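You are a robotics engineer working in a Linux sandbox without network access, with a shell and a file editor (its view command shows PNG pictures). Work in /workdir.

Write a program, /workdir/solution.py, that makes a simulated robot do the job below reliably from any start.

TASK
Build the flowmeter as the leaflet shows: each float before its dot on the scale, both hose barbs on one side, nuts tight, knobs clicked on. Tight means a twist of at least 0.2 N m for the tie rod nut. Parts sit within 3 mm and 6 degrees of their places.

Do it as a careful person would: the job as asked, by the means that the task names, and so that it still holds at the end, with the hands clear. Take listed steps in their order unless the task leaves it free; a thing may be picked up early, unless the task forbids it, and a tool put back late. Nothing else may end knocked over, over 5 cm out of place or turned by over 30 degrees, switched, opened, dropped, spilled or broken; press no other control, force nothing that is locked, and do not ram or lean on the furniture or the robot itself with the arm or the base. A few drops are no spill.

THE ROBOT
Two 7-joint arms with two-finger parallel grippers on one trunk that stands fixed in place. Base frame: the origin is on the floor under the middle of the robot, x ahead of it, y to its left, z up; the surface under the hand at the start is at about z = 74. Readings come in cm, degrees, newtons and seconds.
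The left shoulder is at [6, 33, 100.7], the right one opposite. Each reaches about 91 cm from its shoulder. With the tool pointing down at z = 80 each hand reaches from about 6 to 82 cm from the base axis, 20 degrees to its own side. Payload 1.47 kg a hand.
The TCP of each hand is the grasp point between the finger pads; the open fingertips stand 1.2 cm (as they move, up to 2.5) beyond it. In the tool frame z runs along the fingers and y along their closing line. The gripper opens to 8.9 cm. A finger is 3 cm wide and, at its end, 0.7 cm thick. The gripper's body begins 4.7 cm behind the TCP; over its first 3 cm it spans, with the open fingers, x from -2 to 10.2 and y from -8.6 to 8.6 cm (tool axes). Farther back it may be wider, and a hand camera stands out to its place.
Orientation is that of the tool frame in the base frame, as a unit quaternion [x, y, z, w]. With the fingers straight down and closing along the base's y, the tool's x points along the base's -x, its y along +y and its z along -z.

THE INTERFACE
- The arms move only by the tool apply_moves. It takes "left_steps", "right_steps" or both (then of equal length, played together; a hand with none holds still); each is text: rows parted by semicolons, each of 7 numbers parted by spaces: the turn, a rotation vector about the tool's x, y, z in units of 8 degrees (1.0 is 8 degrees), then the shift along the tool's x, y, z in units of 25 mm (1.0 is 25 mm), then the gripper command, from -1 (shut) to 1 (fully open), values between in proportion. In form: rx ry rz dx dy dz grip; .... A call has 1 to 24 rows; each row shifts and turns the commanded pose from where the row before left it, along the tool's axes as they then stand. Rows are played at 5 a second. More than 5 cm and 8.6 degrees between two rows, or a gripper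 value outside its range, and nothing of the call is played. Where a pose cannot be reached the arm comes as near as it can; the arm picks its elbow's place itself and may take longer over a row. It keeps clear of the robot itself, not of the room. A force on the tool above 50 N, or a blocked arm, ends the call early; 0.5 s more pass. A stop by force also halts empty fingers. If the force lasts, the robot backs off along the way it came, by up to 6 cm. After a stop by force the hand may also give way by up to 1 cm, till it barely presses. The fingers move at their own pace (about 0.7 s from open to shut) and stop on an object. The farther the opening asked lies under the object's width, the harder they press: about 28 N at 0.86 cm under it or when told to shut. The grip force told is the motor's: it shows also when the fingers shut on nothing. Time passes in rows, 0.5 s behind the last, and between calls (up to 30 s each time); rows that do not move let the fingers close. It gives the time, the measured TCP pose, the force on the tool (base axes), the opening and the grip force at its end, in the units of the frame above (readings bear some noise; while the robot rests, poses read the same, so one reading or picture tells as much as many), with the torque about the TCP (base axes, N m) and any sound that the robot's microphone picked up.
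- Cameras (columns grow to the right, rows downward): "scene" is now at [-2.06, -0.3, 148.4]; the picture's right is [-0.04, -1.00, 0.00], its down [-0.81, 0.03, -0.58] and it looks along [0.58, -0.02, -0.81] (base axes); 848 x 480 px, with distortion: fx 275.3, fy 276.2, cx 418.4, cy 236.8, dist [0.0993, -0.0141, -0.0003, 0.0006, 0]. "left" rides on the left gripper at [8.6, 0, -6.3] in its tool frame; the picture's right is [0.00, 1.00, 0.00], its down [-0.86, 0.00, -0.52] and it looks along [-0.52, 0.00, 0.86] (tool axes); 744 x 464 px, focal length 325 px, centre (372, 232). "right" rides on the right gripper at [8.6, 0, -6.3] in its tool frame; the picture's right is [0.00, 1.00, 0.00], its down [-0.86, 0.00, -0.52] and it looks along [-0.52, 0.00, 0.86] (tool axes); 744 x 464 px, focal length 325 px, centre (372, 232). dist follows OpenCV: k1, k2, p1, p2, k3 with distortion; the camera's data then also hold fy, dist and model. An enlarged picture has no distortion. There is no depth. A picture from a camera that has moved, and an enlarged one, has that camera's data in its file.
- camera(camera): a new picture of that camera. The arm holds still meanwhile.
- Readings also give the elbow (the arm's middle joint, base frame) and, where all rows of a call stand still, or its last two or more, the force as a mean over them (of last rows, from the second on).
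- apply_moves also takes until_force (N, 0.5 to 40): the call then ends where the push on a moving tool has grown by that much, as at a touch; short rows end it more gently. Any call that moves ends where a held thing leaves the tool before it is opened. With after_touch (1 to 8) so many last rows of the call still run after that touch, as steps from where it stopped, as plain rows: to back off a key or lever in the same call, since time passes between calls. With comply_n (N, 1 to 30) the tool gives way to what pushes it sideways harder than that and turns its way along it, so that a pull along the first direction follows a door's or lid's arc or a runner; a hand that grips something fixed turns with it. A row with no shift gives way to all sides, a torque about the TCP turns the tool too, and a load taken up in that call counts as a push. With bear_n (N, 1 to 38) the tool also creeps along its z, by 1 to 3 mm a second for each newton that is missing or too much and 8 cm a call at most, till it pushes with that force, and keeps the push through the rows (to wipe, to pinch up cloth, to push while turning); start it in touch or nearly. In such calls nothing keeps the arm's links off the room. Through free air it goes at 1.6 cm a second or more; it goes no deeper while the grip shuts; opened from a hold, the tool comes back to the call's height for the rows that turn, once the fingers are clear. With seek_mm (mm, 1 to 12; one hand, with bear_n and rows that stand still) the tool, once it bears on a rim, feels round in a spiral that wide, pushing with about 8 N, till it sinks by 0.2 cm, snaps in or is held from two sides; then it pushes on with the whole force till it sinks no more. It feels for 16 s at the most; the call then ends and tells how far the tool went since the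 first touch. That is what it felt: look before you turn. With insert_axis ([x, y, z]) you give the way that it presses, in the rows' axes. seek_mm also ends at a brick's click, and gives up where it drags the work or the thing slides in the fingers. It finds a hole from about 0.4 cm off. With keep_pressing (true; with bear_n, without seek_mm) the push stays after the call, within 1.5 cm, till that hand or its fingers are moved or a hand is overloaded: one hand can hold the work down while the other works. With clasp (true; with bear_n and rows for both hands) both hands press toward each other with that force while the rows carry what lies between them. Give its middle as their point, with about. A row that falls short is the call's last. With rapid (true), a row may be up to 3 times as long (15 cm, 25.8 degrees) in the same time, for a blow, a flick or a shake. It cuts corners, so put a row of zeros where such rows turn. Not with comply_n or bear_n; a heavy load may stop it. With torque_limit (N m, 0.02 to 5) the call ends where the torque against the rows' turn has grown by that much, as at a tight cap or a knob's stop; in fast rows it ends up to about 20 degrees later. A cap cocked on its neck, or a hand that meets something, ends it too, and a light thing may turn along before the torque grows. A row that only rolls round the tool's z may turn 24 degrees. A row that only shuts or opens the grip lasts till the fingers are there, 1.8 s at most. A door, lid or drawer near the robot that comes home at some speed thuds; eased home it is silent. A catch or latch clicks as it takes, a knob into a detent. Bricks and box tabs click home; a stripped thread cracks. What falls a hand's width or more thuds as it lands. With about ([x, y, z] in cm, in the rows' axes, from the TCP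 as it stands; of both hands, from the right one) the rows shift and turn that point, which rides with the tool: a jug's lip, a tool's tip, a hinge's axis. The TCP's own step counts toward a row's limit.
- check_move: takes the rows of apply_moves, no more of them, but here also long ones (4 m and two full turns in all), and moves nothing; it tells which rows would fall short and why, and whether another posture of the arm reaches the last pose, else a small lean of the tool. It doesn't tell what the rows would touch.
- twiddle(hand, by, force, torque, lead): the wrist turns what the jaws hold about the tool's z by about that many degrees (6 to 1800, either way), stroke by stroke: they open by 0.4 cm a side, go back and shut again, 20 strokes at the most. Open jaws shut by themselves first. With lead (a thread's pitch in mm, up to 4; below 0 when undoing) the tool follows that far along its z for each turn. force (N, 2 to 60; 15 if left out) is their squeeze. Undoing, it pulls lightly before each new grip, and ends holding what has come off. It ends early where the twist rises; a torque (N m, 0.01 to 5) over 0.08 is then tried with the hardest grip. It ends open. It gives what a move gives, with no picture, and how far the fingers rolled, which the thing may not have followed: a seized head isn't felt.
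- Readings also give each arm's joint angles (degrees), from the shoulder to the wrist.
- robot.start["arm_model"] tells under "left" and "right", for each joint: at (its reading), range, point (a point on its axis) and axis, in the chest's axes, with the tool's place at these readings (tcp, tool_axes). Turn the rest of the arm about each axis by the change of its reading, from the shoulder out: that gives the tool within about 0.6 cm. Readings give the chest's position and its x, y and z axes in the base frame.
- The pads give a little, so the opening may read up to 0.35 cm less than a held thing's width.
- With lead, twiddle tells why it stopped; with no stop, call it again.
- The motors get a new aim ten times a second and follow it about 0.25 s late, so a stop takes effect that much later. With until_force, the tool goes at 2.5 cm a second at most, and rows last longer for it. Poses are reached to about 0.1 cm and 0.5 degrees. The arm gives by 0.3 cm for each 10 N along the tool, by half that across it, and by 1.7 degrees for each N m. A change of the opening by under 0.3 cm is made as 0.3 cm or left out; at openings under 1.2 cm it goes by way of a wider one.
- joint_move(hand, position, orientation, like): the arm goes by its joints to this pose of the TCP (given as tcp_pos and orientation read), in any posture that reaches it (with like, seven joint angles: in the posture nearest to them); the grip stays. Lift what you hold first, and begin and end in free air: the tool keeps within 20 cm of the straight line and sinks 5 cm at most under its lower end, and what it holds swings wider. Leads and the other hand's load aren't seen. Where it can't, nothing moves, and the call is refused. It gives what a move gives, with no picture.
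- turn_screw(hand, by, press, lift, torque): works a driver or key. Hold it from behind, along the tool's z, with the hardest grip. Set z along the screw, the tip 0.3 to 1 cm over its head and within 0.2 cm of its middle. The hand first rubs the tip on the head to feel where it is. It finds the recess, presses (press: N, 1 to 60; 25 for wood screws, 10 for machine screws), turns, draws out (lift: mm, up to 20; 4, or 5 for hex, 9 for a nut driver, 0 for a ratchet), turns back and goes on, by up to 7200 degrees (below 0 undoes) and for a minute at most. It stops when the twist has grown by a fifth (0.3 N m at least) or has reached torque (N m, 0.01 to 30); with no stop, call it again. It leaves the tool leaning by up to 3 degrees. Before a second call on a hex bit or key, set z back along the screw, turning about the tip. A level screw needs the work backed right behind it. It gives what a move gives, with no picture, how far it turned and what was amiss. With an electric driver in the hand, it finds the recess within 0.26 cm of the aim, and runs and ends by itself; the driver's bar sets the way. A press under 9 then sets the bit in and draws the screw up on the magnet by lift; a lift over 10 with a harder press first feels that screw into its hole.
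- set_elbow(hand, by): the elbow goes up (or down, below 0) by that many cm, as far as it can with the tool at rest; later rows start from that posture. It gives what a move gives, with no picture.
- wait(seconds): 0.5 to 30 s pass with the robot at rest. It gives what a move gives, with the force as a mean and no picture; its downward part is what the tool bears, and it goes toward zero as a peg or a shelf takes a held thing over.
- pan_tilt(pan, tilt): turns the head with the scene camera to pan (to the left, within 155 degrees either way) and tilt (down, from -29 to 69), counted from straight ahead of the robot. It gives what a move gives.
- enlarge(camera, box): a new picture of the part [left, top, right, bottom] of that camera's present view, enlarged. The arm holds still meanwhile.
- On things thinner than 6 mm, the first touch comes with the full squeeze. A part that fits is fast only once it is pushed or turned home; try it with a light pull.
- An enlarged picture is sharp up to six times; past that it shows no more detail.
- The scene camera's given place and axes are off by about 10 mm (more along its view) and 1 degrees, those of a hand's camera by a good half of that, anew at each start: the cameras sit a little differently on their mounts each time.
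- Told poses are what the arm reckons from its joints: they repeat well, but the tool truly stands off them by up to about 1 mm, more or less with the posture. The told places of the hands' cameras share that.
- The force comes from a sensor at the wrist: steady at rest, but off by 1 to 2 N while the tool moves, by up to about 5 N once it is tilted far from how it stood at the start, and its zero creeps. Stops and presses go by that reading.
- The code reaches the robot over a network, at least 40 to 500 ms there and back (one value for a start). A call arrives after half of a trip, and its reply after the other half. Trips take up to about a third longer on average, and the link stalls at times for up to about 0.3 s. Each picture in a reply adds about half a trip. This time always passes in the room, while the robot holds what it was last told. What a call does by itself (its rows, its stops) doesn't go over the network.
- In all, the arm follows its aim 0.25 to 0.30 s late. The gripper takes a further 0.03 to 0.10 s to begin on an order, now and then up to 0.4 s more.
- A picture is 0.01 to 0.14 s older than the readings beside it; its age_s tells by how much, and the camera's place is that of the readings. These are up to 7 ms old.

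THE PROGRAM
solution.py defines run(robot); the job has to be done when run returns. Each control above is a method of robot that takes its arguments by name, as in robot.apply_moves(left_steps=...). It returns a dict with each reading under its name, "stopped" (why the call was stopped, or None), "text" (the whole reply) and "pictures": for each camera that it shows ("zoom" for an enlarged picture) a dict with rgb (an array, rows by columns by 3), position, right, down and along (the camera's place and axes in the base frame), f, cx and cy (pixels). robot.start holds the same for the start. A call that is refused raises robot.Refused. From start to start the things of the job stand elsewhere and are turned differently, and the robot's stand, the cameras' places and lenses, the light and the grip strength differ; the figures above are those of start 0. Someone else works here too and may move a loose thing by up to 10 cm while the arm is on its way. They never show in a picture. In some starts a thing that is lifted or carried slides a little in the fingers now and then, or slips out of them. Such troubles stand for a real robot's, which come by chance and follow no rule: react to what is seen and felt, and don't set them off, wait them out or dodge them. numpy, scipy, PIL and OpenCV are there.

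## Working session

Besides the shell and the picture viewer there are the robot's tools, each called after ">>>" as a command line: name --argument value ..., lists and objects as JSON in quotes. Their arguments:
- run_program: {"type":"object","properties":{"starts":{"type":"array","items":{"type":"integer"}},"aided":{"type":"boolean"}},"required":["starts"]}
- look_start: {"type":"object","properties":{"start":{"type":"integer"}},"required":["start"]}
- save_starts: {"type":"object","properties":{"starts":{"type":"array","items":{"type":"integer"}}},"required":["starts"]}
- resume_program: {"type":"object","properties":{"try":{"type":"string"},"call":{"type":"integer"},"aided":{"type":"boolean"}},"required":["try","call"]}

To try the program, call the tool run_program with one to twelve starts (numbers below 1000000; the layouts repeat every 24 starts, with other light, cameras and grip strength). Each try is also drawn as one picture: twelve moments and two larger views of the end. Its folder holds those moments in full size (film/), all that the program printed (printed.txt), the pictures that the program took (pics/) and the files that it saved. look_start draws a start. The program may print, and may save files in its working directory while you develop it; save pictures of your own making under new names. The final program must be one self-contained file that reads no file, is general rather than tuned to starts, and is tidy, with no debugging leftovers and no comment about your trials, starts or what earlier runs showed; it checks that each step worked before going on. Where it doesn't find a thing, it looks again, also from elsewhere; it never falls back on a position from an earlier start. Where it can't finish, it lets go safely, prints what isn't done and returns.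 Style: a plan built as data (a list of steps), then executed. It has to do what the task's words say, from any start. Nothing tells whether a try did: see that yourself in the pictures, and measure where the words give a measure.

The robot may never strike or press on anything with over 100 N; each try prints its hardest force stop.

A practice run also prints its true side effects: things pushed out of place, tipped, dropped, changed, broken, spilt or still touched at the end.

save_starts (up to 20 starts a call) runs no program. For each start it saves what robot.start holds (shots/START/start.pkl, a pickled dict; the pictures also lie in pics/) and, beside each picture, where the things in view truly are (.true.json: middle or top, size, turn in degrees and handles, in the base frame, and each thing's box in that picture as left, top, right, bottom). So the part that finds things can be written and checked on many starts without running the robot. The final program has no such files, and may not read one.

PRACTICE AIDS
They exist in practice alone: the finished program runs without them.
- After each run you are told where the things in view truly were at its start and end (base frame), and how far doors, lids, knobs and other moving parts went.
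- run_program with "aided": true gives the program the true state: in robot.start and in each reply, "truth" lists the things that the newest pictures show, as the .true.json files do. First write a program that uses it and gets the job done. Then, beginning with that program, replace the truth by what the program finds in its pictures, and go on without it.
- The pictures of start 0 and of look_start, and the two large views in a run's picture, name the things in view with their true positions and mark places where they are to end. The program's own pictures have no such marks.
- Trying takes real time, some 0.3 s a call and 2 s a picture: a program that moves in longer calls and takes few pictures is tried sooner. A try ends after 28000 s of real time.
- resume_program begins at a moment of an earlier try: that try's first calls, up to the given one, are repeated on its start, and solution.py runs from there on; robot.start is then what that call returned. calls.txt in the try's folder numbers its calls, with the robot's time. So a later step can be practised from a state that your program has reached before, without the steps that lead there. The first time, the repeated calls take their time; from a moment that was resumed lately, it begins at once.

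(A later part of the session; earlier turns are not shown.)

```bash
cd /workdir; cat src/01_geometry.py src/02_parts.py
```

```text
"""Builds the flowmeter of the leaflet. Lengths are in cm, angles in degrees, forces in N."""
import copy
from contextlib import suppress
from dataclasses import dataclass, replace
from functools import cached_property, lru_cache, partial
from itertools import combinations

import cv2
import numpy as np
from scipy.ndimage import binary_fill_holes, gaussian_filter1d
from scipy.sparse.csgraph import dijkstra
from scipy.spatial import ConvexHull, cKDTree
from scipy.spatial.transform import Rotation


class Setback(Exception):
    """Something did not go as meant. The step may be tried again."""


# ---------------------------------------------------------------- frames and solids

X, Y, Z = np.eye(3)


def unit(v):
    v = np.asarray(v, float)
    return v / np.maximum(np.linalg.norm(v, axis=-1, keepdims=True), 1e-12)


def wrap(angle):
    return (angle + 180.0) % 360.0 - 180.0


def grid(*axes):
    """All combinations of the given values, one in each row."""
    return np.stack(np.meshgrid(*axes, indexing="ij"), -1).reshape(-1, len(axes)).astype(float)


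def spaced(low, high, step):
    return np.linspace(low, high, int(np.ceil(abs(high - low) / step)) + 1)


def frame(position=(0, 0, 0), rotation=None):
    pose = np.eye(4)
    pose[:3, 3] = position
    if rotation is not None:
        pose[:3, :3] = rotation
    return pose


def shift(x=0.0, y=0.0, z=0.0):
    return frame((x, y, z))


def turn(axis, angle=1.0):
    """The turn by the rotation vector axis * angle."""
    return frame(rotation=cv2.Rodrigues(np.radians(np.asarray(axis, float) * angle))[0])


def nudge(twist):
    """A motion from its three shifts and three turns."""
    return shift(*twist[:3]) @ turn(twist[3:])


def nudges(twists):
    motions = np.tile(np.eye(4), (len(twists), 1, 1))
    motions[:, :3, :3] = Rotation.from_rotvec(twists[:, 3:], degrees=True).as_matrix()
    motions[:, :3, 3] = twists[:, :3]
    return motions


def flats(points, headings):
    return nudges(np.column_stack([points, np.outer(headings, Z)]))


def flat(x, y, z, heading=0.0):
    return shift(x, y, z) @ turn(Z, heading)


def inverse(pose):
    return np.linalg.inv(pose)


def carry(pose, points):
    """The points as moved by one pose, or by each of many."""
    offset = pose[:3, 3] if pose.ndim == 2 else pose[:, None, :3, 3]
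    return np.asarray(points, float) @ np.swapaxes(pose[..., :3, :3], -1, -2) + offset


def heading_of(vector):
    return np.degrees(np.arctan2(vector[..., 1], vector[..., 0]))


def angle_between(a, b):
    return np.degrees(np.arccos(np.clip(unit(a) @ unit(b), -1, 1)))


def rotation_vector(pose):
    return Rotation.from_matrix(pose[..., :3, :3]).as_rotvec(degrees=True)


def apart(a, b):
    """The distance and the angle between two poses."""
    return np.linalg.norm(a[:3, 3] - b[:3, 3]), np.linalg.norm(rotation_vector(inverse(a) @ b))


def between(a, b, share):
    return frame(a[:3, 3] + share * (b[:3, 3] - a[:3, 3]), (a @ turn(rotation_vector(inverse(a) @ b), share))[:3, :3])


def segment(a, b, step):
    """Points along a straight edge, with their directions."""
    a, b = np.asarray(a, float), np.asarray(b, float)
    count = max(2, int(np.linalg.norm(b - a) / step + 0.37))
    along = (np.arange(count)[:, None] + 0.5) / count
    return a + along * (b - a), np.tile(unit(b - a), (count, 1))


def circle(radius, height, step):
    count = max(12, int(2 * np.pi * radius / step + 0.37))
    angle = np.arange(count) * 2 * np.pi / count
    cos, sin = np.cos(angle), np.sin(angle)
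    return (np.column_stack([radius * cos, radius * sin, np.full(count, height)]),
            np.column_stack([-sin, cos, np.zeros(count)]))


class Box:
    """A solid. Unless it is edged its edges are not looked for; if it is clear it hides nothing."""

    def __init__(self, xs, ys, zs, pose=np.eye(4), edged=True, clear=False):
        self.low, self.high = np.sort([xs, ys, zs], axis=1).T.astype(float)
        self.pose, self.edged, self.clear = pose, edged, clear

    def distance(self, points):
        out = np.maximum(self.low - points, points - self.high)
        return np.linalg.norm(np.maximum(out, 0), axis=-1) + np.minimum(out.max(-1), 0)

    def edges(self, eye, step):
        corners = grid(*zip(self.low, self.high))
        return [segment(corners[a], corners[a | bit], step) for a in range(8) for bit in (1, 2, 4) if not a & bit]

    def surface(self, step):
        points = grid(*(spaced(low, high, step) for low, high in zip(self.low, self.high)))
        return points[self.distance(points) > -1e-6]


class Lathe:
    """A solid turned about z. Its profile lists (radius, height) anticlockwise."""

    def __init__(self, profile, pose=np.eye(4), edged=True, clear=False):
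        self.profile = np.array(profile, float)
        self.pose, self.edged, self.clear = pose, edged, clear
        self.sides = [(a, b) for a, b in zip(self.profile, np.roll(self.profile, -1, 0)) if a[0] or b[0]]
        radius, height = self.profile.T
        self.low = np.array([-radius.max(), -radius.max(), height.min()])
        self.high = np.array([radius.max(), radius.max(), height.max()])

    def distance(self, points):
        radius, height = np.hypot(points[..., 0], points[..., 1]), points[..., 2]
        nearest, inside = np.full(radius.shape, np.inf), np.zeros(radius.shape, bool)
        for a, b in self.sides:
            (dr, dh), r, h = b - a, radius - a[0], height - a[1]
            along = np.clip((r * dr + h * dh) / (dr * dr + dh * dh), 0, 1)
            nearest = np.minimum(nearest, (r - along * dr) ** 2 + (h - along * dh) ** 2)
            if dh:
                inside ^= ((a[1] > height) != (b[1] > height)) & (r < h * dr / dh)
        return np.sqrt(nearest) * np.where(inside, -1, 1)

    def edges(self, eye, step):
        found = [circle(radius, height, step) for radius, height in self.profile if radius]
        bearing, away = np.arctan2(eye[1], eye[0]), np.hypot(eye[0], eye[1])
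        for a, b in self.sides:
            dr, dh = b - a
            if dh > 0 and abs(cos := (a[0] + dr / dh * (eye[2] - a[1])) / (away + 1e-9)) < 1:
                for angle in (bearing - np.arccos(cos), bearing + np.arccos(cos)):
                    out = np.array([np.cos(angle), np.sin(angle), 0])
                    found.append(segment(a[0] * out + a[1] * Z, b[0] * out + b[1] * Z, step))
        return found

    def surface(self, step):
        return np.vstack([circle(*(a + share * (b - a)), step)[0] for a, b in self.sides
                          for share in spaced(0, 1, step / np.linalg.norm(b - a))[1:]])


def cylinder(radius, bottom, top, pose=np.eye(4), **options):
    return Lathe([(0, bottom), (radius, bottom), (radius, top), (0, top)], pose, **options)


class Ring:
    """A round edge on a surface."""

    def __init__(self, radius, pose):
        self.radius, self.pose = radius, pose

    def edges(self, eye, step):
        return [circle(self.radius, 0.0, step)]


class Line:
    """Straight edges on a surface, from point to point."""

    def __init__(self, *points, pose=np.eye(4)):
        self.points, self.pose = points, pose

    def edges(self, eye, step):
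        return [segment(a, b, step) for a, b in zip(self.points, self.points[1:])]


def oblong(xs, ys, pose):
    return Line(*[(xs[i], ys[j], 0) for i, j in ((0, 0), (1, 0), (1, 1), (0, 1), (0, 0))], pose=pose)


class Shape:
    """Solids, and marks on them that show as further edges."""

    def __init__(self, solids, marks=()):
        self.solids, self.marks = list(solids), list(marks)
        self.opaque = [solid for solid in self.solids if not solid.clear]
        self.corners = np.vstack([carry(s.pose, grid(*zip(s.low, s.high))) for s in self.solids])
        self.low, self.high = self.corners.min(0), self.corners.max(0)
        self.middle, self.radius = (self.low + self.high) / 2, np.linalg.norm(self.high - self.low) / 2

    @cached_property
    def hulls(self):
        """For each solid, points that span it."""
        return [carry(s.pose, s.surface(30.0 if isinstance(s, Box) else 0.6)) for s in self.solids]

    @cached_property
    def cloud(self):
        """Points all over the surface."""
        return np.vstack([carry(s.pose, s.surface(max(0.6, self.radius / 25))) for s in self.solids])

    def distance(self, points, solids=None):
        return np.min([s.distance((points - s.pose[:3, 3]) @ s.pose[:3, :3]) for s in solids or self.solids], axis=0)

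    def edges(self, eye, step):
        """Points on all edges and outlines as seen from eye, their directions, and which lie on marks."""
        points, directions, marked = [], [], []
        for piece in [solid for solid in self.solids if solid.edged] + self.marks:
            for p, d in piece.edges(carry(inverse(piece.pose), eye), step):
                points.append(carry(piece.pose, p))
                directions.append(d @ piece.pose[:3, :3].T)
                marked.append(np.full(len(p), piece in self.marks))
        return np.vstack(points), np.vstack(directions), np.concatenate(marked)

    def hides(self, points, eye, first=0.03):
        """Whether the shape stands between each point and the eye."""
        hidden = np.zeros(len(points), bool)
        rays, length = unit(eye - points), np.linalg.norm(eye - points, axis=1)
        nearest = np.einsum("ij,ij->i", self.middle - points, rays)
        miss = np.linalg.norm(points + np.maximum(nearest, 0)[:, None] * rays - self.middle, axis=1)
        gone, end = np.maximum(first, nearest - self.radius), np.minimum(length, nearest + self.radius)
        live = np.flatnonzero(miss < self.radius)
        for count in range(40):
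            if not len(live) or not self.opaque:
                break
            gap = self.distance(points[live] + gone[live, None] * rays[live], self.opaque)
            hidden[live] = gap < -0.003
            gone[live] += np.maximum(gap, 0.02 + 0.015 * count)
            live = live[~hidden[live] & (gone[live] < end[live])]
        return hidden


def joined(pairs):
    """One shape made of several, given as (shape, pose) pairs."""
    def moved(piece, pose):
        piece = copy.copy(piece)
        piece.pose = pose @ piece.pose
        return piece

    return Shape([moved(solid, pose) for shape, pose in pairs for solid in shape.solids],
                 [moved(mark, pose) for shape, pose in pairs for mark in shape.marks])
# ---------------------------------------------------------------- the things of the job, and the gripper

TABLE = 74.0
TAN, GREY, DARK, WHITE, GREEN, BLUE, RED, GOLD = (1 << k for k in range(8))
NEUTRAL = GREY | DARK | WHITE
COLUMNS, RODS, SLOT = (-3.8, 0.0, 3.8), (-8.0, 8.0), 2.7
FLOOR, DECK, SHOULDER, ROD_TOP = 2.2, 3.6, 13.3, 16.5


@dataclass(eq=False)
class Kind:
    """A sort of thing. Its frame lies at the middle of its bottom; x points to a barb, y to the back."""
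    name: str
    shape: Shape
    colour: int = 0           # of a small round part
    patches: tuple = ()       # (points, colours) by which a large thing is searched
    tell: tuple = ()          # (points, colours) that tell which way round it stands
    headings: tuple = (0,)    # turns about z that leave its outline much the same
    holds: tuple = ()         # (kind, pose) of what stands in it at first
    width: float = 0.0        # between the fingers
    opening: float = 0.0      # the opening with which it is approached
    release: float = 0.0      # the opening that lets it go, and approaches it where room is short
    zone: tuple = (0.0, 0.0)  # the heights between which it is held
    offsets: tuple = (0.0,)   # the places along x where it may be held
    round: bool = True

    @property
    def beacon(self):
        """The colour by which a fallen round part is searched, and the height on its axis at which that shows."""
        return (self.colour, self.shape.middle[2]) if self.colour else (BLUE, self.shape.high[2] - 0.3)


@dataclass(eq=False)
class Thing:
    kind: Kind
    pose: np.ndarray
    on: "Thing" = None    # what it stands in or on, if not the table
    seat: "Seat" = None   # where it has been built in
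    lost: bool = False    # it has not turned out to be where it was seen
    fallen: bool = False  # it has been measured as it lies, from two sides

    @property
    def middle(self):
        return carry(self.pose, self.kind.shape.middle)


@dataclass(eq=False)
class Seat:
    """A place for a part. Heights count from the table."""
    kind: Kind
    place: tuple         # where the part ends up, in the base's frame
    mouth: float         # the height at which it meets what takes it
    level: float         # the fingers stay above this height...
    rim: float = np.inf  # ...within this distance of the part's axis
    into: Kind = None    # the part that takes it, if not the base
    drop: float = 0.0    # how far above its end it is let go
    lean: float = 70.0   # how far the hand may lean
    firm: bool = True    # whether it is lowered until it bears on something
    push: float = 8.0    # the force at which the lowering ends


def around(half_length, half_width, sides=slice(None)):
    """Points on the table in front of a footprint, at its ends and behind it."""
    along, across = spaced(-half_length, half_length, 2.5), spaced(-half_width, half_width, 2.5)
    rows = [grid(along, [-half_width - 1.2], [0]), grid([-half_length - 1.5, half_length + 1.5], across, [0]),
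            grid(along, [half_width + 1.2], [0])]
    return np.vstack(rows[sides])


def turned(name, profile, colour, **options):
    return Kind(name, Shape([Lathe(profile)]), colour, **options)


def plate_kind(name, clear, marks=(), tell=()):
    return Kind(name, Shape([Box((-5.5, 5.5), (-0.2, 0.2), (0, 10.6), clear=clear)], marks), tell=tell, round=False,
                width=0.4, opening=2.0, release=1.0, zone=(8.7, 10.6),
                offsets=(-2.7, -2.3, -1.9, -1.5, -1.1, 1.1, 1.5, 1.9, 2.3, 2.7))


ALONG_X = turn(Y, 90)
BASE = Kind("base", Shape(
    [Box((-10.48, 10.48), (-4.97, 4.97), (0, 1.15)), Box((-9.5, 9.5), (-3.4, 3.4), (1.15, DECK))]
    + [Lathe([(0, DECK), (0.89, DECK), (0.89, SHOULDER), (0.4, SHOULDER), (0.4, 16.25), (0.3, ROD_TOP), (0, ROD_TOP)],
             shift(x)) for x in RODS]
    + [cylinder(0.4, 9.5, 11.5, shift(z=2.4) @ ALONG_X, edged=False, clear=True)],
    [Ring(radius, shift(x, 0, DECK - depth)) for x in COLUMNS for radius, depth in ((1.56, 0), (1.41, 0.16))]
    + [oblong((-5.6, 5.6), (y - 0.385, y + 0.385), shift(z=DECK)) for y in (-SLOT, SLOT)]),
    patches=((grid(spaced(-9, 9, 3), (-2.6, 0, 2.6), [DECK]), NEUTRAL),
             (grid(spaced(-9.7, 9.7, 4), (-4.3, 4.3), [1.15]), GREY | DARK),
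             (grid(RODS, [0], (6, 9, 12)), DARK), (around(10.5, 5.5), TAN)),
    tell=(grid((10.2, 10.6, 11.0), [0], (2.4, 2.55)), GOLD), headings=(0, 180))
BLOCK = Kind("valve block", Shape(
    [Box((-9.48, 9.48), (-1.59, 1.59), (0, 2.4))]
    + [Lathe([(0, 2.4), (0.8, 2.4), (0.8, 2.82), (0.295, 2.82), (0.295, 3.68), (0.19, 3.8), (0, 3.8)], shift(x))
       for x in COLUMNS]
    + [cylinder(0.4, 9.5, 11.5, shift(z=1.2) @ ALONG_X, edged=False, clear=True)],
    [Ring(0.445, shift(x, 0, 2.4)) for x in RODS]),
    patches=((grid(spaced(-8.7, 8.7, 2), (-1, 1), [2.4]), NEUTRAL | GOLD), (grid(COLUMNS, (-0.5, 0.5), [2.8]), GOLD),
             (around(10, 2.2), TAN)),
    tell=(grid((10.2, 10.6, 11.0), [0], (1.2, 1.35)), GOLD), headings=(0, 180),
    width=3.2, opening=4.4, release=4.0, zone=(0.4, 2.4), offsets=(0.0, -2.0, 2.0), round=False)
DOTS = grid(COLUMNS, [-0.2], [9.55])
SCALE = plate_kind("scale plate", False, tell=(DOTS, BLUE | RED | GOLD))
GUARD = plate_kind("tube guard", True, [Line((-5.2, -0.2, 0), (-5.2, -0.2, 10.2), (5.2, -0.2, 10.2), (5.2, -0.2, 0))])
PLATES = SCALE, GUARD
TUBE = Kind("flow tube", Shape(
    [cylinder(0.99, 0, 8.9), cylinder(1.0, 8.9, 10.5, edged=False, clear=True)],
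    [Ring(1.0, shift(z=height)) for height in (2.0, 2.52, 10.0, 10.39)]),
    tell=(grid((-0.3, 0.3), (-0.3, 0.3), [2.26]), WHITE), width=2.0, opening=4.0, release=2.8, zone=(8.0, 10.5))
ROD = Kind("tie rod", Shape([cylinder(0.89, DECK, SHOULDER), cylinder(0.4, SHOULDER, ROD_TOP)]),
           width=1.79, opening=4.2, release=4.2, zone=(10.6, SHOULDER))
CUP = turned("seal cup", [(0.4, 0), (1.376, 0), (1.376, 2.3), (1.18, 2.3), (1.035, 2.16), (1.035, 0.4), (0.4, 0.4)],
             GREEN, width=1.9, opening=4.2, release=3.3, zone=(0.2, 2.3))
FLOATS = [turned(f"{name} float", [(0, 0), (0.38, 0), (0.6, 0.39), (0.6, 2.12), (0.5, 2.22), (0, 2.22)],
                 colour, width=1.2, opening=2.6, release=1.8, zone=(0.45, 2.1))
          for name, colour in (("blue", BLUE), ("red", RED), ("gold", GOLD))]
STOP = turned("float stop", [(0, 0), (0.52, 0), (0.68, 0.12), (0.68, 0.7), (1, 0.7), (1, 1.6), (0.8, 1.8), (0, 1.8)],
              WHITE, width=2.0, opening=3.6, release=2.8, zone=(0.7, 1.6))
NUT = turned("nut", [(0.53, 0), (0.76, 0), (0.82, 0.39), (1.27, 0.39), (1.27, 1.39), (0.476, 1.39), (0.42, 0.1)],
             GOLD, width=2.55, opening=4.1, release=3.4, zone=(0.39, 1.39))
KNOB = turned("knob", [(0.4, 0), (0.973, 0), (0.973, 1.53), (0.853, 1.69), (0, 1.69), (0, 1.1), (0.4, 1.1)],
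              DARK, width=2.0, opening=3.6, release=2.8, zone=(0.2, 1.53))
SMALL = [CUP, *FLOATS, STOP, NUT, KNOB]

PEGS = [shift(x, 6.5, 1.5) for x in (-6.5, 0, 6.5)]
RACK = Kind("rack", Shape(
    [Box((-9.5, 9.5), (-9.5, 9.5), (0, 1.5))] + [cylinder(0.65, 0, 2.4, peg, edged=False, clear=True) for peg in PEGS],
    [Ring(0.63, shift(x, y, 1.5)) for x in (-6.5, 0, 6.5) for y in (-7.0, -0.5)]),
    patches=((grid(spaced(-8.5, 8.5, 3), spaced(-8.5, 8.5, 3), [1.5]), GREY | DARK), (around(9.5, 9.5), TAN)),
    headings=(0, 90, 180, 270), holds=tuple((TUBE, peg) for peg in PEGS))
STAND = Kind("stand", Shape(
    [Box((-6, 6), (-4, 4), (0, 0.6))]
    + [Box((-6, 6), (side * inner, side * outer), (0.6, 2.4)) for side in (-1, 1)
       for inner, outer in ((1.6, 2.54), (3.08, 4))]),
    patches=((grid(spaced(-5, 5, 2.5), (-3.5, -1.5, 0.5), [2]), GREY | DARK),
             (grid((-4.8, -2, 2, 4.8), [2.6], (7.5, 9, 10.5)), WHITE | GREY), (around(6, 4), TAN)),
    tell=(np.vstack([DOTS + (x, 2.8, 0.6) for x in (-0.3, 0, 0.3)]), BLUE | RED | GOLD),
    holds=((GUARD, shift(0, -2.8, 0.6)), (SCALE, shift(0, 2.8, 0.6))))
BOARD = turn(X, 60)
LEAFLET = Kind("leaflet", Shape(
    [Box((-21.2, 21.2), (0, 30.4), (-0.3, 0), BOARD), Box((-21.2, 21.2), (15, 19.5), (0, 25), edged=False, clear=True),
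     Box((-21.2, 21.2), (7, 15), (0, 11), edged=False, clear=True)],
    [oblong((5.6, 19.5), (1.3, 7.85), BOARD)]),
    patches=((carry(BOARD, grid((-20.4, -10, 0, 10, 20.4), (0.6, 9, 18.5, 27.5), [0])), WHITE),
             (carry(BOARD, grid(spaced(6.5, 18.5, 3), (2, 7), [0])), GREY | DARK),
             (grid(spaced(-20, 20, 4), [-1.5], [0]), TAN), (grid((-23.5, 23.5), (1, 4, 7), [0]), TAN)))
LARGE = [LEAFLET, RACK, BASE, STAND, BLOCK]
STOCK = {BASE: 1, LEAFLET: 1, CUP: 3, TUBE: 3, STOP: 3, GUARD: 1, SCALE: 1, BLOCK: 1, NUT: 2, KNOB: 3,
         **{kind: 1 for kind in FLOATS}}

FULL_OPENING = 8.87
BODY = Shape([Box((-2.7, 2.7), (-5.2, 5.2), (-9, -4.7)), Box((-3.7, 3.7), (-5.3, 5.3), (-18, -9)),
              cylinder(4.6, -30, -18), Box((-5.5, -3), (-1.7, 1.7), (-12, -8.3)),
              Box((3, 8.5), (-1, 1), (-12.3, -8)), Box((7.5, 11.1), (-1.4, 1.4), (-9.8, -6.3))])
FINGERS_DOWN = turn(Y, 180)
MOUNT = frame((8.6, 0, -6.3), np.column_stack([Y, unit((-0.856, 0, -0.517)), unit((-0.517, 0, 0.856))]))


def fingertip(opening):
    """How far the fingertips stand beyond the TCP."""
    return np.sqrt(5.41 ** 2 - (opening / 2 - 0.92) ** 2) - 2.89


@lru_cache(maxsize=64)
def fingers(opening):
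    """The fingers and their links, marked where the hand's own camera sees sharp edges."""
    tip, half, solids, marks = fingertip(opening), opening / 2, [], []
    for side in (-1, 1):
        at = shift(0, side * half, tip)
        solids += [Box((-x, x), (side * inner, side * outer), zs, at, edged=False) for x, inner, outer, zs in (
            (1.57, 0, 0.7, (-4.1, 0)), (0.85, 0.7, 1.35, (-4.1, -0.9)), (1.35, 0.2, 2.4, (-5.3, -3.9)),
            (1.35, 0.2, min(5.2 - 0.05 * opening, 8.6 - half), (-8.5 - tip, -5.1)))]
        marks += [Line(*[(x, side * y, z) for x, y, z in line], pose=at) for line in (
            ((1.574, 0.7, -0.5), (1.574, 0.7, -3.6)), ((1.454, 0.25, -0.143), (1.454, 0.6, -0.143)),
            ((1.457, 0, -0.7), (1.457, 0, -3.4)), ((-1.457, 0, -0.7), (-1.457, 0, -3.4)),
            ((1, 0, -0.17), (-1, 0, -0.17)))]
    return Shape(solids, marks)
```

```bash
cd /workdir; cat src/03_fitting.py
```

```text
# ---------------------------------------------------------------- pictures, and shapes fitted to them

def disc(width):
    return cv2.getStructuringElement(cv2.MORPH_ELLIPSE, (2 * round(width / 2) + 1,) * 2)


class Picture:
    """The pixels of a picture and the maps made from them. white is the table's tint in that camera, if known."""

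    def __init__(self, data, white=None):
        self.rgb = np.ascontiguousarray(data["rgb"], dtype=np.uint8)
        self.f, self.centre = float(data["f"]), np.array([data["cx"], data["cy"]], float)
        self.size = np.array(self.rgb.shape[1::-1])
        self.tone = cv2.GaussianBlur(np.log(self.rgb.astype(np.float32) + 20), (0, 0), 0.8)
        red, green, blue = cv2.split(np.log(cv2.GaussianBlur(self.rgb.astype(np.float32), (0, 0), 0.8) + 8))
        self.tint = cv2.merge([red - green, green - blue, (red + green + blue) / 3])
        self.table = self.table_tint(white)
        self.maps = {}

    def table_tint(self, known):
        """The table's redness, yellowness and brightness. It is the warmest of the common pale colours."""
        tints = cv2.blur(self.tint, (5, 5))[::4, ::4].reshape(-1, 3)
        if known is None:
            bright = tints[tints[:, 2] > 4.2]
            options = grid(spaced(-0.06, 0.3, 0.01), spaced(0, 0.34, 0.01))
            shares = np.array([(np.abs(bright[:, :2] - option) < 0.02).all(1).mean() for option in options])
            best = options[np.argmax(np.minimum(shares, 0.05) ** 2 * np.exp(6 * options.sum(1)))]
            known = np.median(bright[(np.abs(bright[:, :2] - best) < 0.04).all(1)], axis=0)
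        alike = (np.abs(tints - known) < (0.05, 0.06, 0.6)).all(1)
        return np.median(tints[alike], axis=0) if alike.mean() > 0.12 else known

    @cached_property
    def colours(self):
        return self.classify(1.0)

    def classify(self, gain):
        """The colour of each pixel, as one of the flags TAN to GOLD. A gain over 1 makes up for pale tints."""
        redder, yellower, brighter = cv2.split(((self.tint - self.table) * (gain, gain, 1)).astype(np.float32))
        rules = ((GREEN, (redder < -0.28) & (yellower > -0.2)), (BLUE, yellower < -0.45), (RED, redder > 0.55),
                 (GOLD, yellower > 0.25), (DARK, brighter < -0.85),
                 (TAN, (np.abs(redder) < 0.06) & (np.abs(yellower - 0.02) < 0.1) & (brighter < 0.3)),
                 (WHITE, brighter > 0.22))
        return np.select([rule for _, rule in rules], [colour for colour, _ in rules], GREY).astype(np.uint8)

    def edge_maps(self, slack):
        """For eight directions: how well an edge within slack pixels runs that way."""
        if slack not in self.maps:
            dx, dy = (cv2.Sobel(self.tone, cv2.CV_32F, *order, scale=1 / 8) for order in ((1, 0), (0, 1)))
            xx, yy, xy = (cv2.GaussianBlur((a * b).sum(2), (0, 0), 1.0) for a, b in ((dx, dx), (dy, dy), (dx, dy)))
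            maps = []
            for angle in np.arange(8) * np.pi / 4:
                energy = np.maximum((xx - yy) * np.cos(angle) + 2 * xy * np.sin(angle) - 0.5 * (xx + yy), 0)
                strength = cv2.dilate(energy / (energy + 0.03 ** 2), disc(2 * slack))
                maps.append(cv2.GaussianBlur(strength, (0, 0), 0.6 * slack + 0.3))
            self.maps[slack] = (maps - 0.5 * np.mean(maps, axis=0)).astype(np.float16)
        return self.maps[slack]


class Camera:
    """A pinhole camera: its pose, focal length, centre and size."""

    def __init__(self, pose, f, centre, size):
        self.pose, self.f, self.centre, self.size = pose, f, centre, size
        self.eye = pose[:3, 3]

    def depth(self, points):
        return (points - self.eye) @ self.pose[:3, 2]

    def project(self, points):
        seen = (points - self.eye) @ self.pose[:3, :3]
        return self.centre + self.f * seen[..., :2] / np.maximum(seen[..., 2:], 0.5)

    def at_height(self, pixels, height):
        across = (np.asarray(pixels, float) - self.centre) / self.f
        rays = np.concatenate([across, np.ones_like(across[..., :1])], -1) @ self.pose[:3, :3].T
        return self.eye + rays * (height - self.eye[2]) / np.minimum(rays[..., 2:], -1e-3)

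    def inside(self, pixels, margin=0.0):
        return np.all((pixels >= margin) & (pixels <= self.size - 1 - margin), axis=-1)

    def scale(self, point):
        """Pixels to the cm at that point."""
        return self.f / np.maximum(self.depth(point), 1.0)

    def silhouette(self, placed, margin=0):
        """The pixels that these (shape, pose) pairs cover."""
        mask = np.zeros(self.size[::-1], np.uint8)
        for shape, pose in placed:
            for hull in shape.hulls:
                points = carry(pose, hull)
                if self.depth(points).min() > 0.6:
                    cv2.fillConvexPoly(mask, cv2.convexHull(np.round(self.project(points)).astype(np.int32)), 1)
        return cv2.dilate(mask, np.ones((2 * margin + 1,) * 2, np.uint8)) > 0

    def lookup(self, image, points):
        """The image's value at each point, zero outside it."""
        pixels = np.round(self.project(points)).astype(int)
        inside = self.inside(pixels) & (self.depth(points) > 1)
        return image[pixels[..., 1] * inside, pixels[..., 0] * inside] * inside


class View(Camera):
    """A picture, where its camera stood, and the (shape, pose) pairs that may be in the way."""

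    def __init__(self, picture, pose, screens=()):
        super().__init__(pose, picture.f, picture.centre, picture.size)
        self.picture, self.screens = picture, list(screens)

    def behind(self, screens):
        return View(self.picture, self.pose, self.screens + list(screens))

    @cached_property
    def colours(self):
        """The picture's colours, zero where a screen is."""
        return self.picture.colours * ~self.silhouette(self.screens, 4)

    def screened(self, points):
        hidden = np.zeros(len(points), bool)
        for shape, pose in self.screens:
            back, live = inverse(pose), np.flatnonzero(~hidden)
            hidden[live] = shape.hides(carry(back, points[live]), carry(back, self.eye))
        return hidden

    def outline(self, shape, pose, spacing=5.0, margin=2.0):
        """The edge points that should show (in the shape's frame), their pixels and the edges' normals."""
        eye = carry(inverse(pose), self.eye)
        step = max(spacing / self.scale(carry(pose, shape.middle)), shape.radius / 100)
        points, directions, marked = shape.edges(eye, step)
        placed = carry(pose, points)
        pixels = self.project(placed)
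        along = self.project(placed + 0.01 * directions @ pose[:3, :3].T) - pixels
        keep = np.flatnonzero(self.inside(pixels, margin) & (self.depth(placed) > 2)
                              & (np.linalg.norm(along, axis=1) > 0.002 * self.scale(placed)))
        keep = keep[~shape.hides(points[keep], eye, np.where(marked[keep], 0.45, 0.03))]
        keep = keep[~self.screened(placed[keep])]
        return points[keep], pixels[keep], unit(along[keep, ::-1] * (1, -1))

    def nearest_edges(self, pixels, normals, reach):
        """How far along each normal the likeliest edge lies, and how clear it is (0 to 1)."""
        if not len(pixels):
            return np.zeros(0), np.zeros(0)
        offsets = np.arange(-np.ceil(reach) - 2, np.ceil(reach) + 2.1, 0.5)
        beside = normals[:, None, None, ::-1] * (1, -1) * np.arange(-2, 3)[:, None]
        places = pixels[:, None, None] + normals[:, None, None] * offsets[:, None, None] + beside
        profile = cv2.remap(self.picture.tone, places.reshape(len(pixels), -1, 2).astype(np.float32), None,
                            cv2.INTER_LINEAR, borderMode=cv2.BORDER_REPLICATE).reshape(len(pixels), -1, 5, 3).mean(2)
        slope = np.linalg.norm(profile[:, 2:] - profile[:, :-2], axis=2)
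        before, here, after, offsets = slope[:, :-2], slope[:, 1:-1], slope[:, 2:], offsets[2:-2]
        clear = np.where((here >= before) & (here > after), np.clip((here - 0.012) / (here + 0.04), 0, 1), 0)
        best = np.argmax(clear * np.sqrt(here) * np.exp(-2 * (offsets / reach) ** 2), axis=1)
        pick = np.arange(len(pixels)), best
        bend = np.minimum(before[pick] - 2 * here[pick] + after[pick], -1e-9)
        return offsets[best] + np.clip(0.25 * (before[pick] - after[pick]) / bend, -0.5, 0.5), clear[pick]

    def support(self, shape, pose):
        """How many points of the shape's edges the picture shows in place, and how many were tested."""
        _, pixels, normals = self.outline(shape, pose)
        slack = 0.6 + 0.04 * self.scale(carry(pose, shape.middle))
        offset, clear = self.nearest_edges(pixels, normals, 2 * slack)
        return (np.minimum(2.5 * clear, 1) * np.exp(-0.5 * (offset / slack) ** 4)).sum(), len(pixels)


def align(scene, spread, reaches, start=None):
    """Fits numbers to pictures. scene(numbers) lists (view, shape, pose); spread is their doubt about zero."""
    spread = np.asarray(spread, float)
    numbers = np.zeros(len(spread)) if start is None else np.array(start, float)
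    for reach in reaches:
        matches = []
        for view, shape, pose in scene(numbers):
            points, pixels, normals = view.outline(shape, pose)
            offset, clear = view.nearest_edges(pixels, normals, reach)
            matches.append((points, normals, (pixels * normals).sum(1) + offset, clear))

        def misfit(numbers):
            return np.concatenate([(view.project(carry(pose, points)) * normals).sum(1) - found for
                                   (view, _, pose), (points, normals, found, _) in zip(scene(numbers), matches)])

        error, clear = misfit(numbers), np.concatenate([match[3] for match in matches])
        slopes = np.column_stack([(misfit(numbers + 1e-3 * step) - error) / 1e-3 for step in np.eye(len(spread))])
        change = np.zeros(len(spread))
        for width in np.linspace(0.6, 0.25, 6) * reach:
            weighted = slopes.T * clear / (1 + ((error + slopes @ change) / width) ** 2) ** 2 / 4
            change = -np.linalg.solve(weighted @ slopes + np.diag(spread ** -2),
                                      weighted @ error + numbers / spread ** 2)
        numbers += change
    return numbers


def edge_scores(view, shape, pose, motions, slack):
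    """How well the shape's edges meet the picture's after each of many small motions in its frame."""
    points, _, normals = view.outline(shape, pose, spacing=max(4, 1.5 * slack), margin=-20)
    if len(points) < 8:
        return np.zeros(len(motions))
    thin = len(points) // 250 + 1
    way = np.round(np.arctan2(normals[::thin, 1], normals[::thin, 0]) * 8 / np.pi).astype(int) % 8
    maps, scores = view.picture.edge_maps(slack), []
    for some in np.array_split(pose @ motions, len(motions) // 2000 + 1):
        moved = np.round(view.project(carry(some, points[::thin]))).astype(int)
        inside = view.inside(moved)
        scores.append((maps[way, moved[..., 1] * inside, moved[..., 0] * inside] * inside).sum(1, dtype=float))
    return np.concatenate(scores) * thin


@dataclass
class Fit:
    pose: np.ndarray
    support: float  # the share of the tested edge points that were found in place
    tested: int

    @property
    def merit(self):
        """The support, weighted so that of two good fits the one that explains more edges wins."""
        return self.support * (self.tested / 200) ** 0.2


def judge(views, shape, pose):
    found, tested = np.sum([view.support(shape, pose) for view in views], axis=0)
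    return Fit(pose, found / (tested + 3), int(tested))


def prefer(first, second, margin):
    """The first of two fits, unless the second is better by that margin."""
    return second if second.support > first.support + margin else first


def fit(views, shape, guess, doubt, play=(0,) * 6, pivot=None, tries=3):
    """The pose near the guess that the views show.

    doubt and play hold three shifts and three turns in the pivot's frame: the first are searched through, the second
    only adjusted at the end.
    """
    doubt, spread = np.asarray(doubt, float), np.maximum(doubt, play)
    free = np.flatnonzero(spread)
    inner = shift(*shape.middle) if pivot is None else inverse(guess) @ pivot
    lever = np.radians(0.7 * np.linalg.norm(shape.corners - inner[:3, 3], axis=1).max())
    pixels = max(view.scale(carry(guess, shape.middle)) for view in views) * np.repeat([1, lever], 3)
    slack = next(s for s in (2, 3, 4, 6, 9, 13, 20, 30, 50, 200) if np.prod(doubt * pixels // (1.5 * s) * 2 + 1) < 9000)
    twists = grid(*(np.linspace(-d, d, 2 * n + 1) * (n > 0) for d, n in
                    zip(doubt, (doubt * pixels // (1.5 * slack)).astype(int))))
    scores = sum(edge_scores(view, shape, guess, inner @ nudges(twists) @ inverse(inner), slack) for view in views)
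    scores *= 1 - 0.1 * ((twists[:, free] / spread[free]) ** 2).mean(1)
    reaches = [reach for reach in (22, 14, 9, 6, 4) if reach <= 2 * slack] + [3, 2.5, 2]

    def posed(numbers):
        return guess @ inner @ nudge(np.bincount(free, numbers, 6)) @ inverse(inner)

    fits, enough = [], 0.8 * scores.max()
    while not fits or len(fits) < tries and scores.max() > max(enough, 0):
        start = twists[np.argmax(scores)]
        scores[(np.abs(twists - start) * pixels).max(1) < 3.2 * slack] = -1
        numbers = align(lambda n: [(view, shape, posed(n)) for view in views], spread[free], reaches, start[free])
        fits.append(judge(views, shape, posed(numbers)))
    return max(fits, key=lambda found: found.support)


def calibrate(shots):
    """Where a hand's camera sits in the tool frame, from (picture, opening) pairs that show the fingers."""
    picture, opening = shots[0]
    rough = fit([View(picture, MOUNT)], fingers(opening), np.eye(4), (1.2, 1.2, 1.5, 0, 0, 0), pivot=MOUNT)
    start = np.append((inverse(rough.pose @ MOUNT) @ MOUNT)[:3, 3], np.zeros(3))
    numbers = align(lambda n: [(View(picture, MOUNT @ nudge(n)), fingers(opening), np.eye(4))
                               for picture, opening in shots], (0.7, 0.7, 1, 1, 1, 1), (9, 6, 4, 3, 3, 2, 2), start)
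    mount = MOUNT @ nudge(numbers)
    return mount, judge([View(shots[-1][0], mount)], fingers(shots[-1][1]), np.eye(4)).support
```

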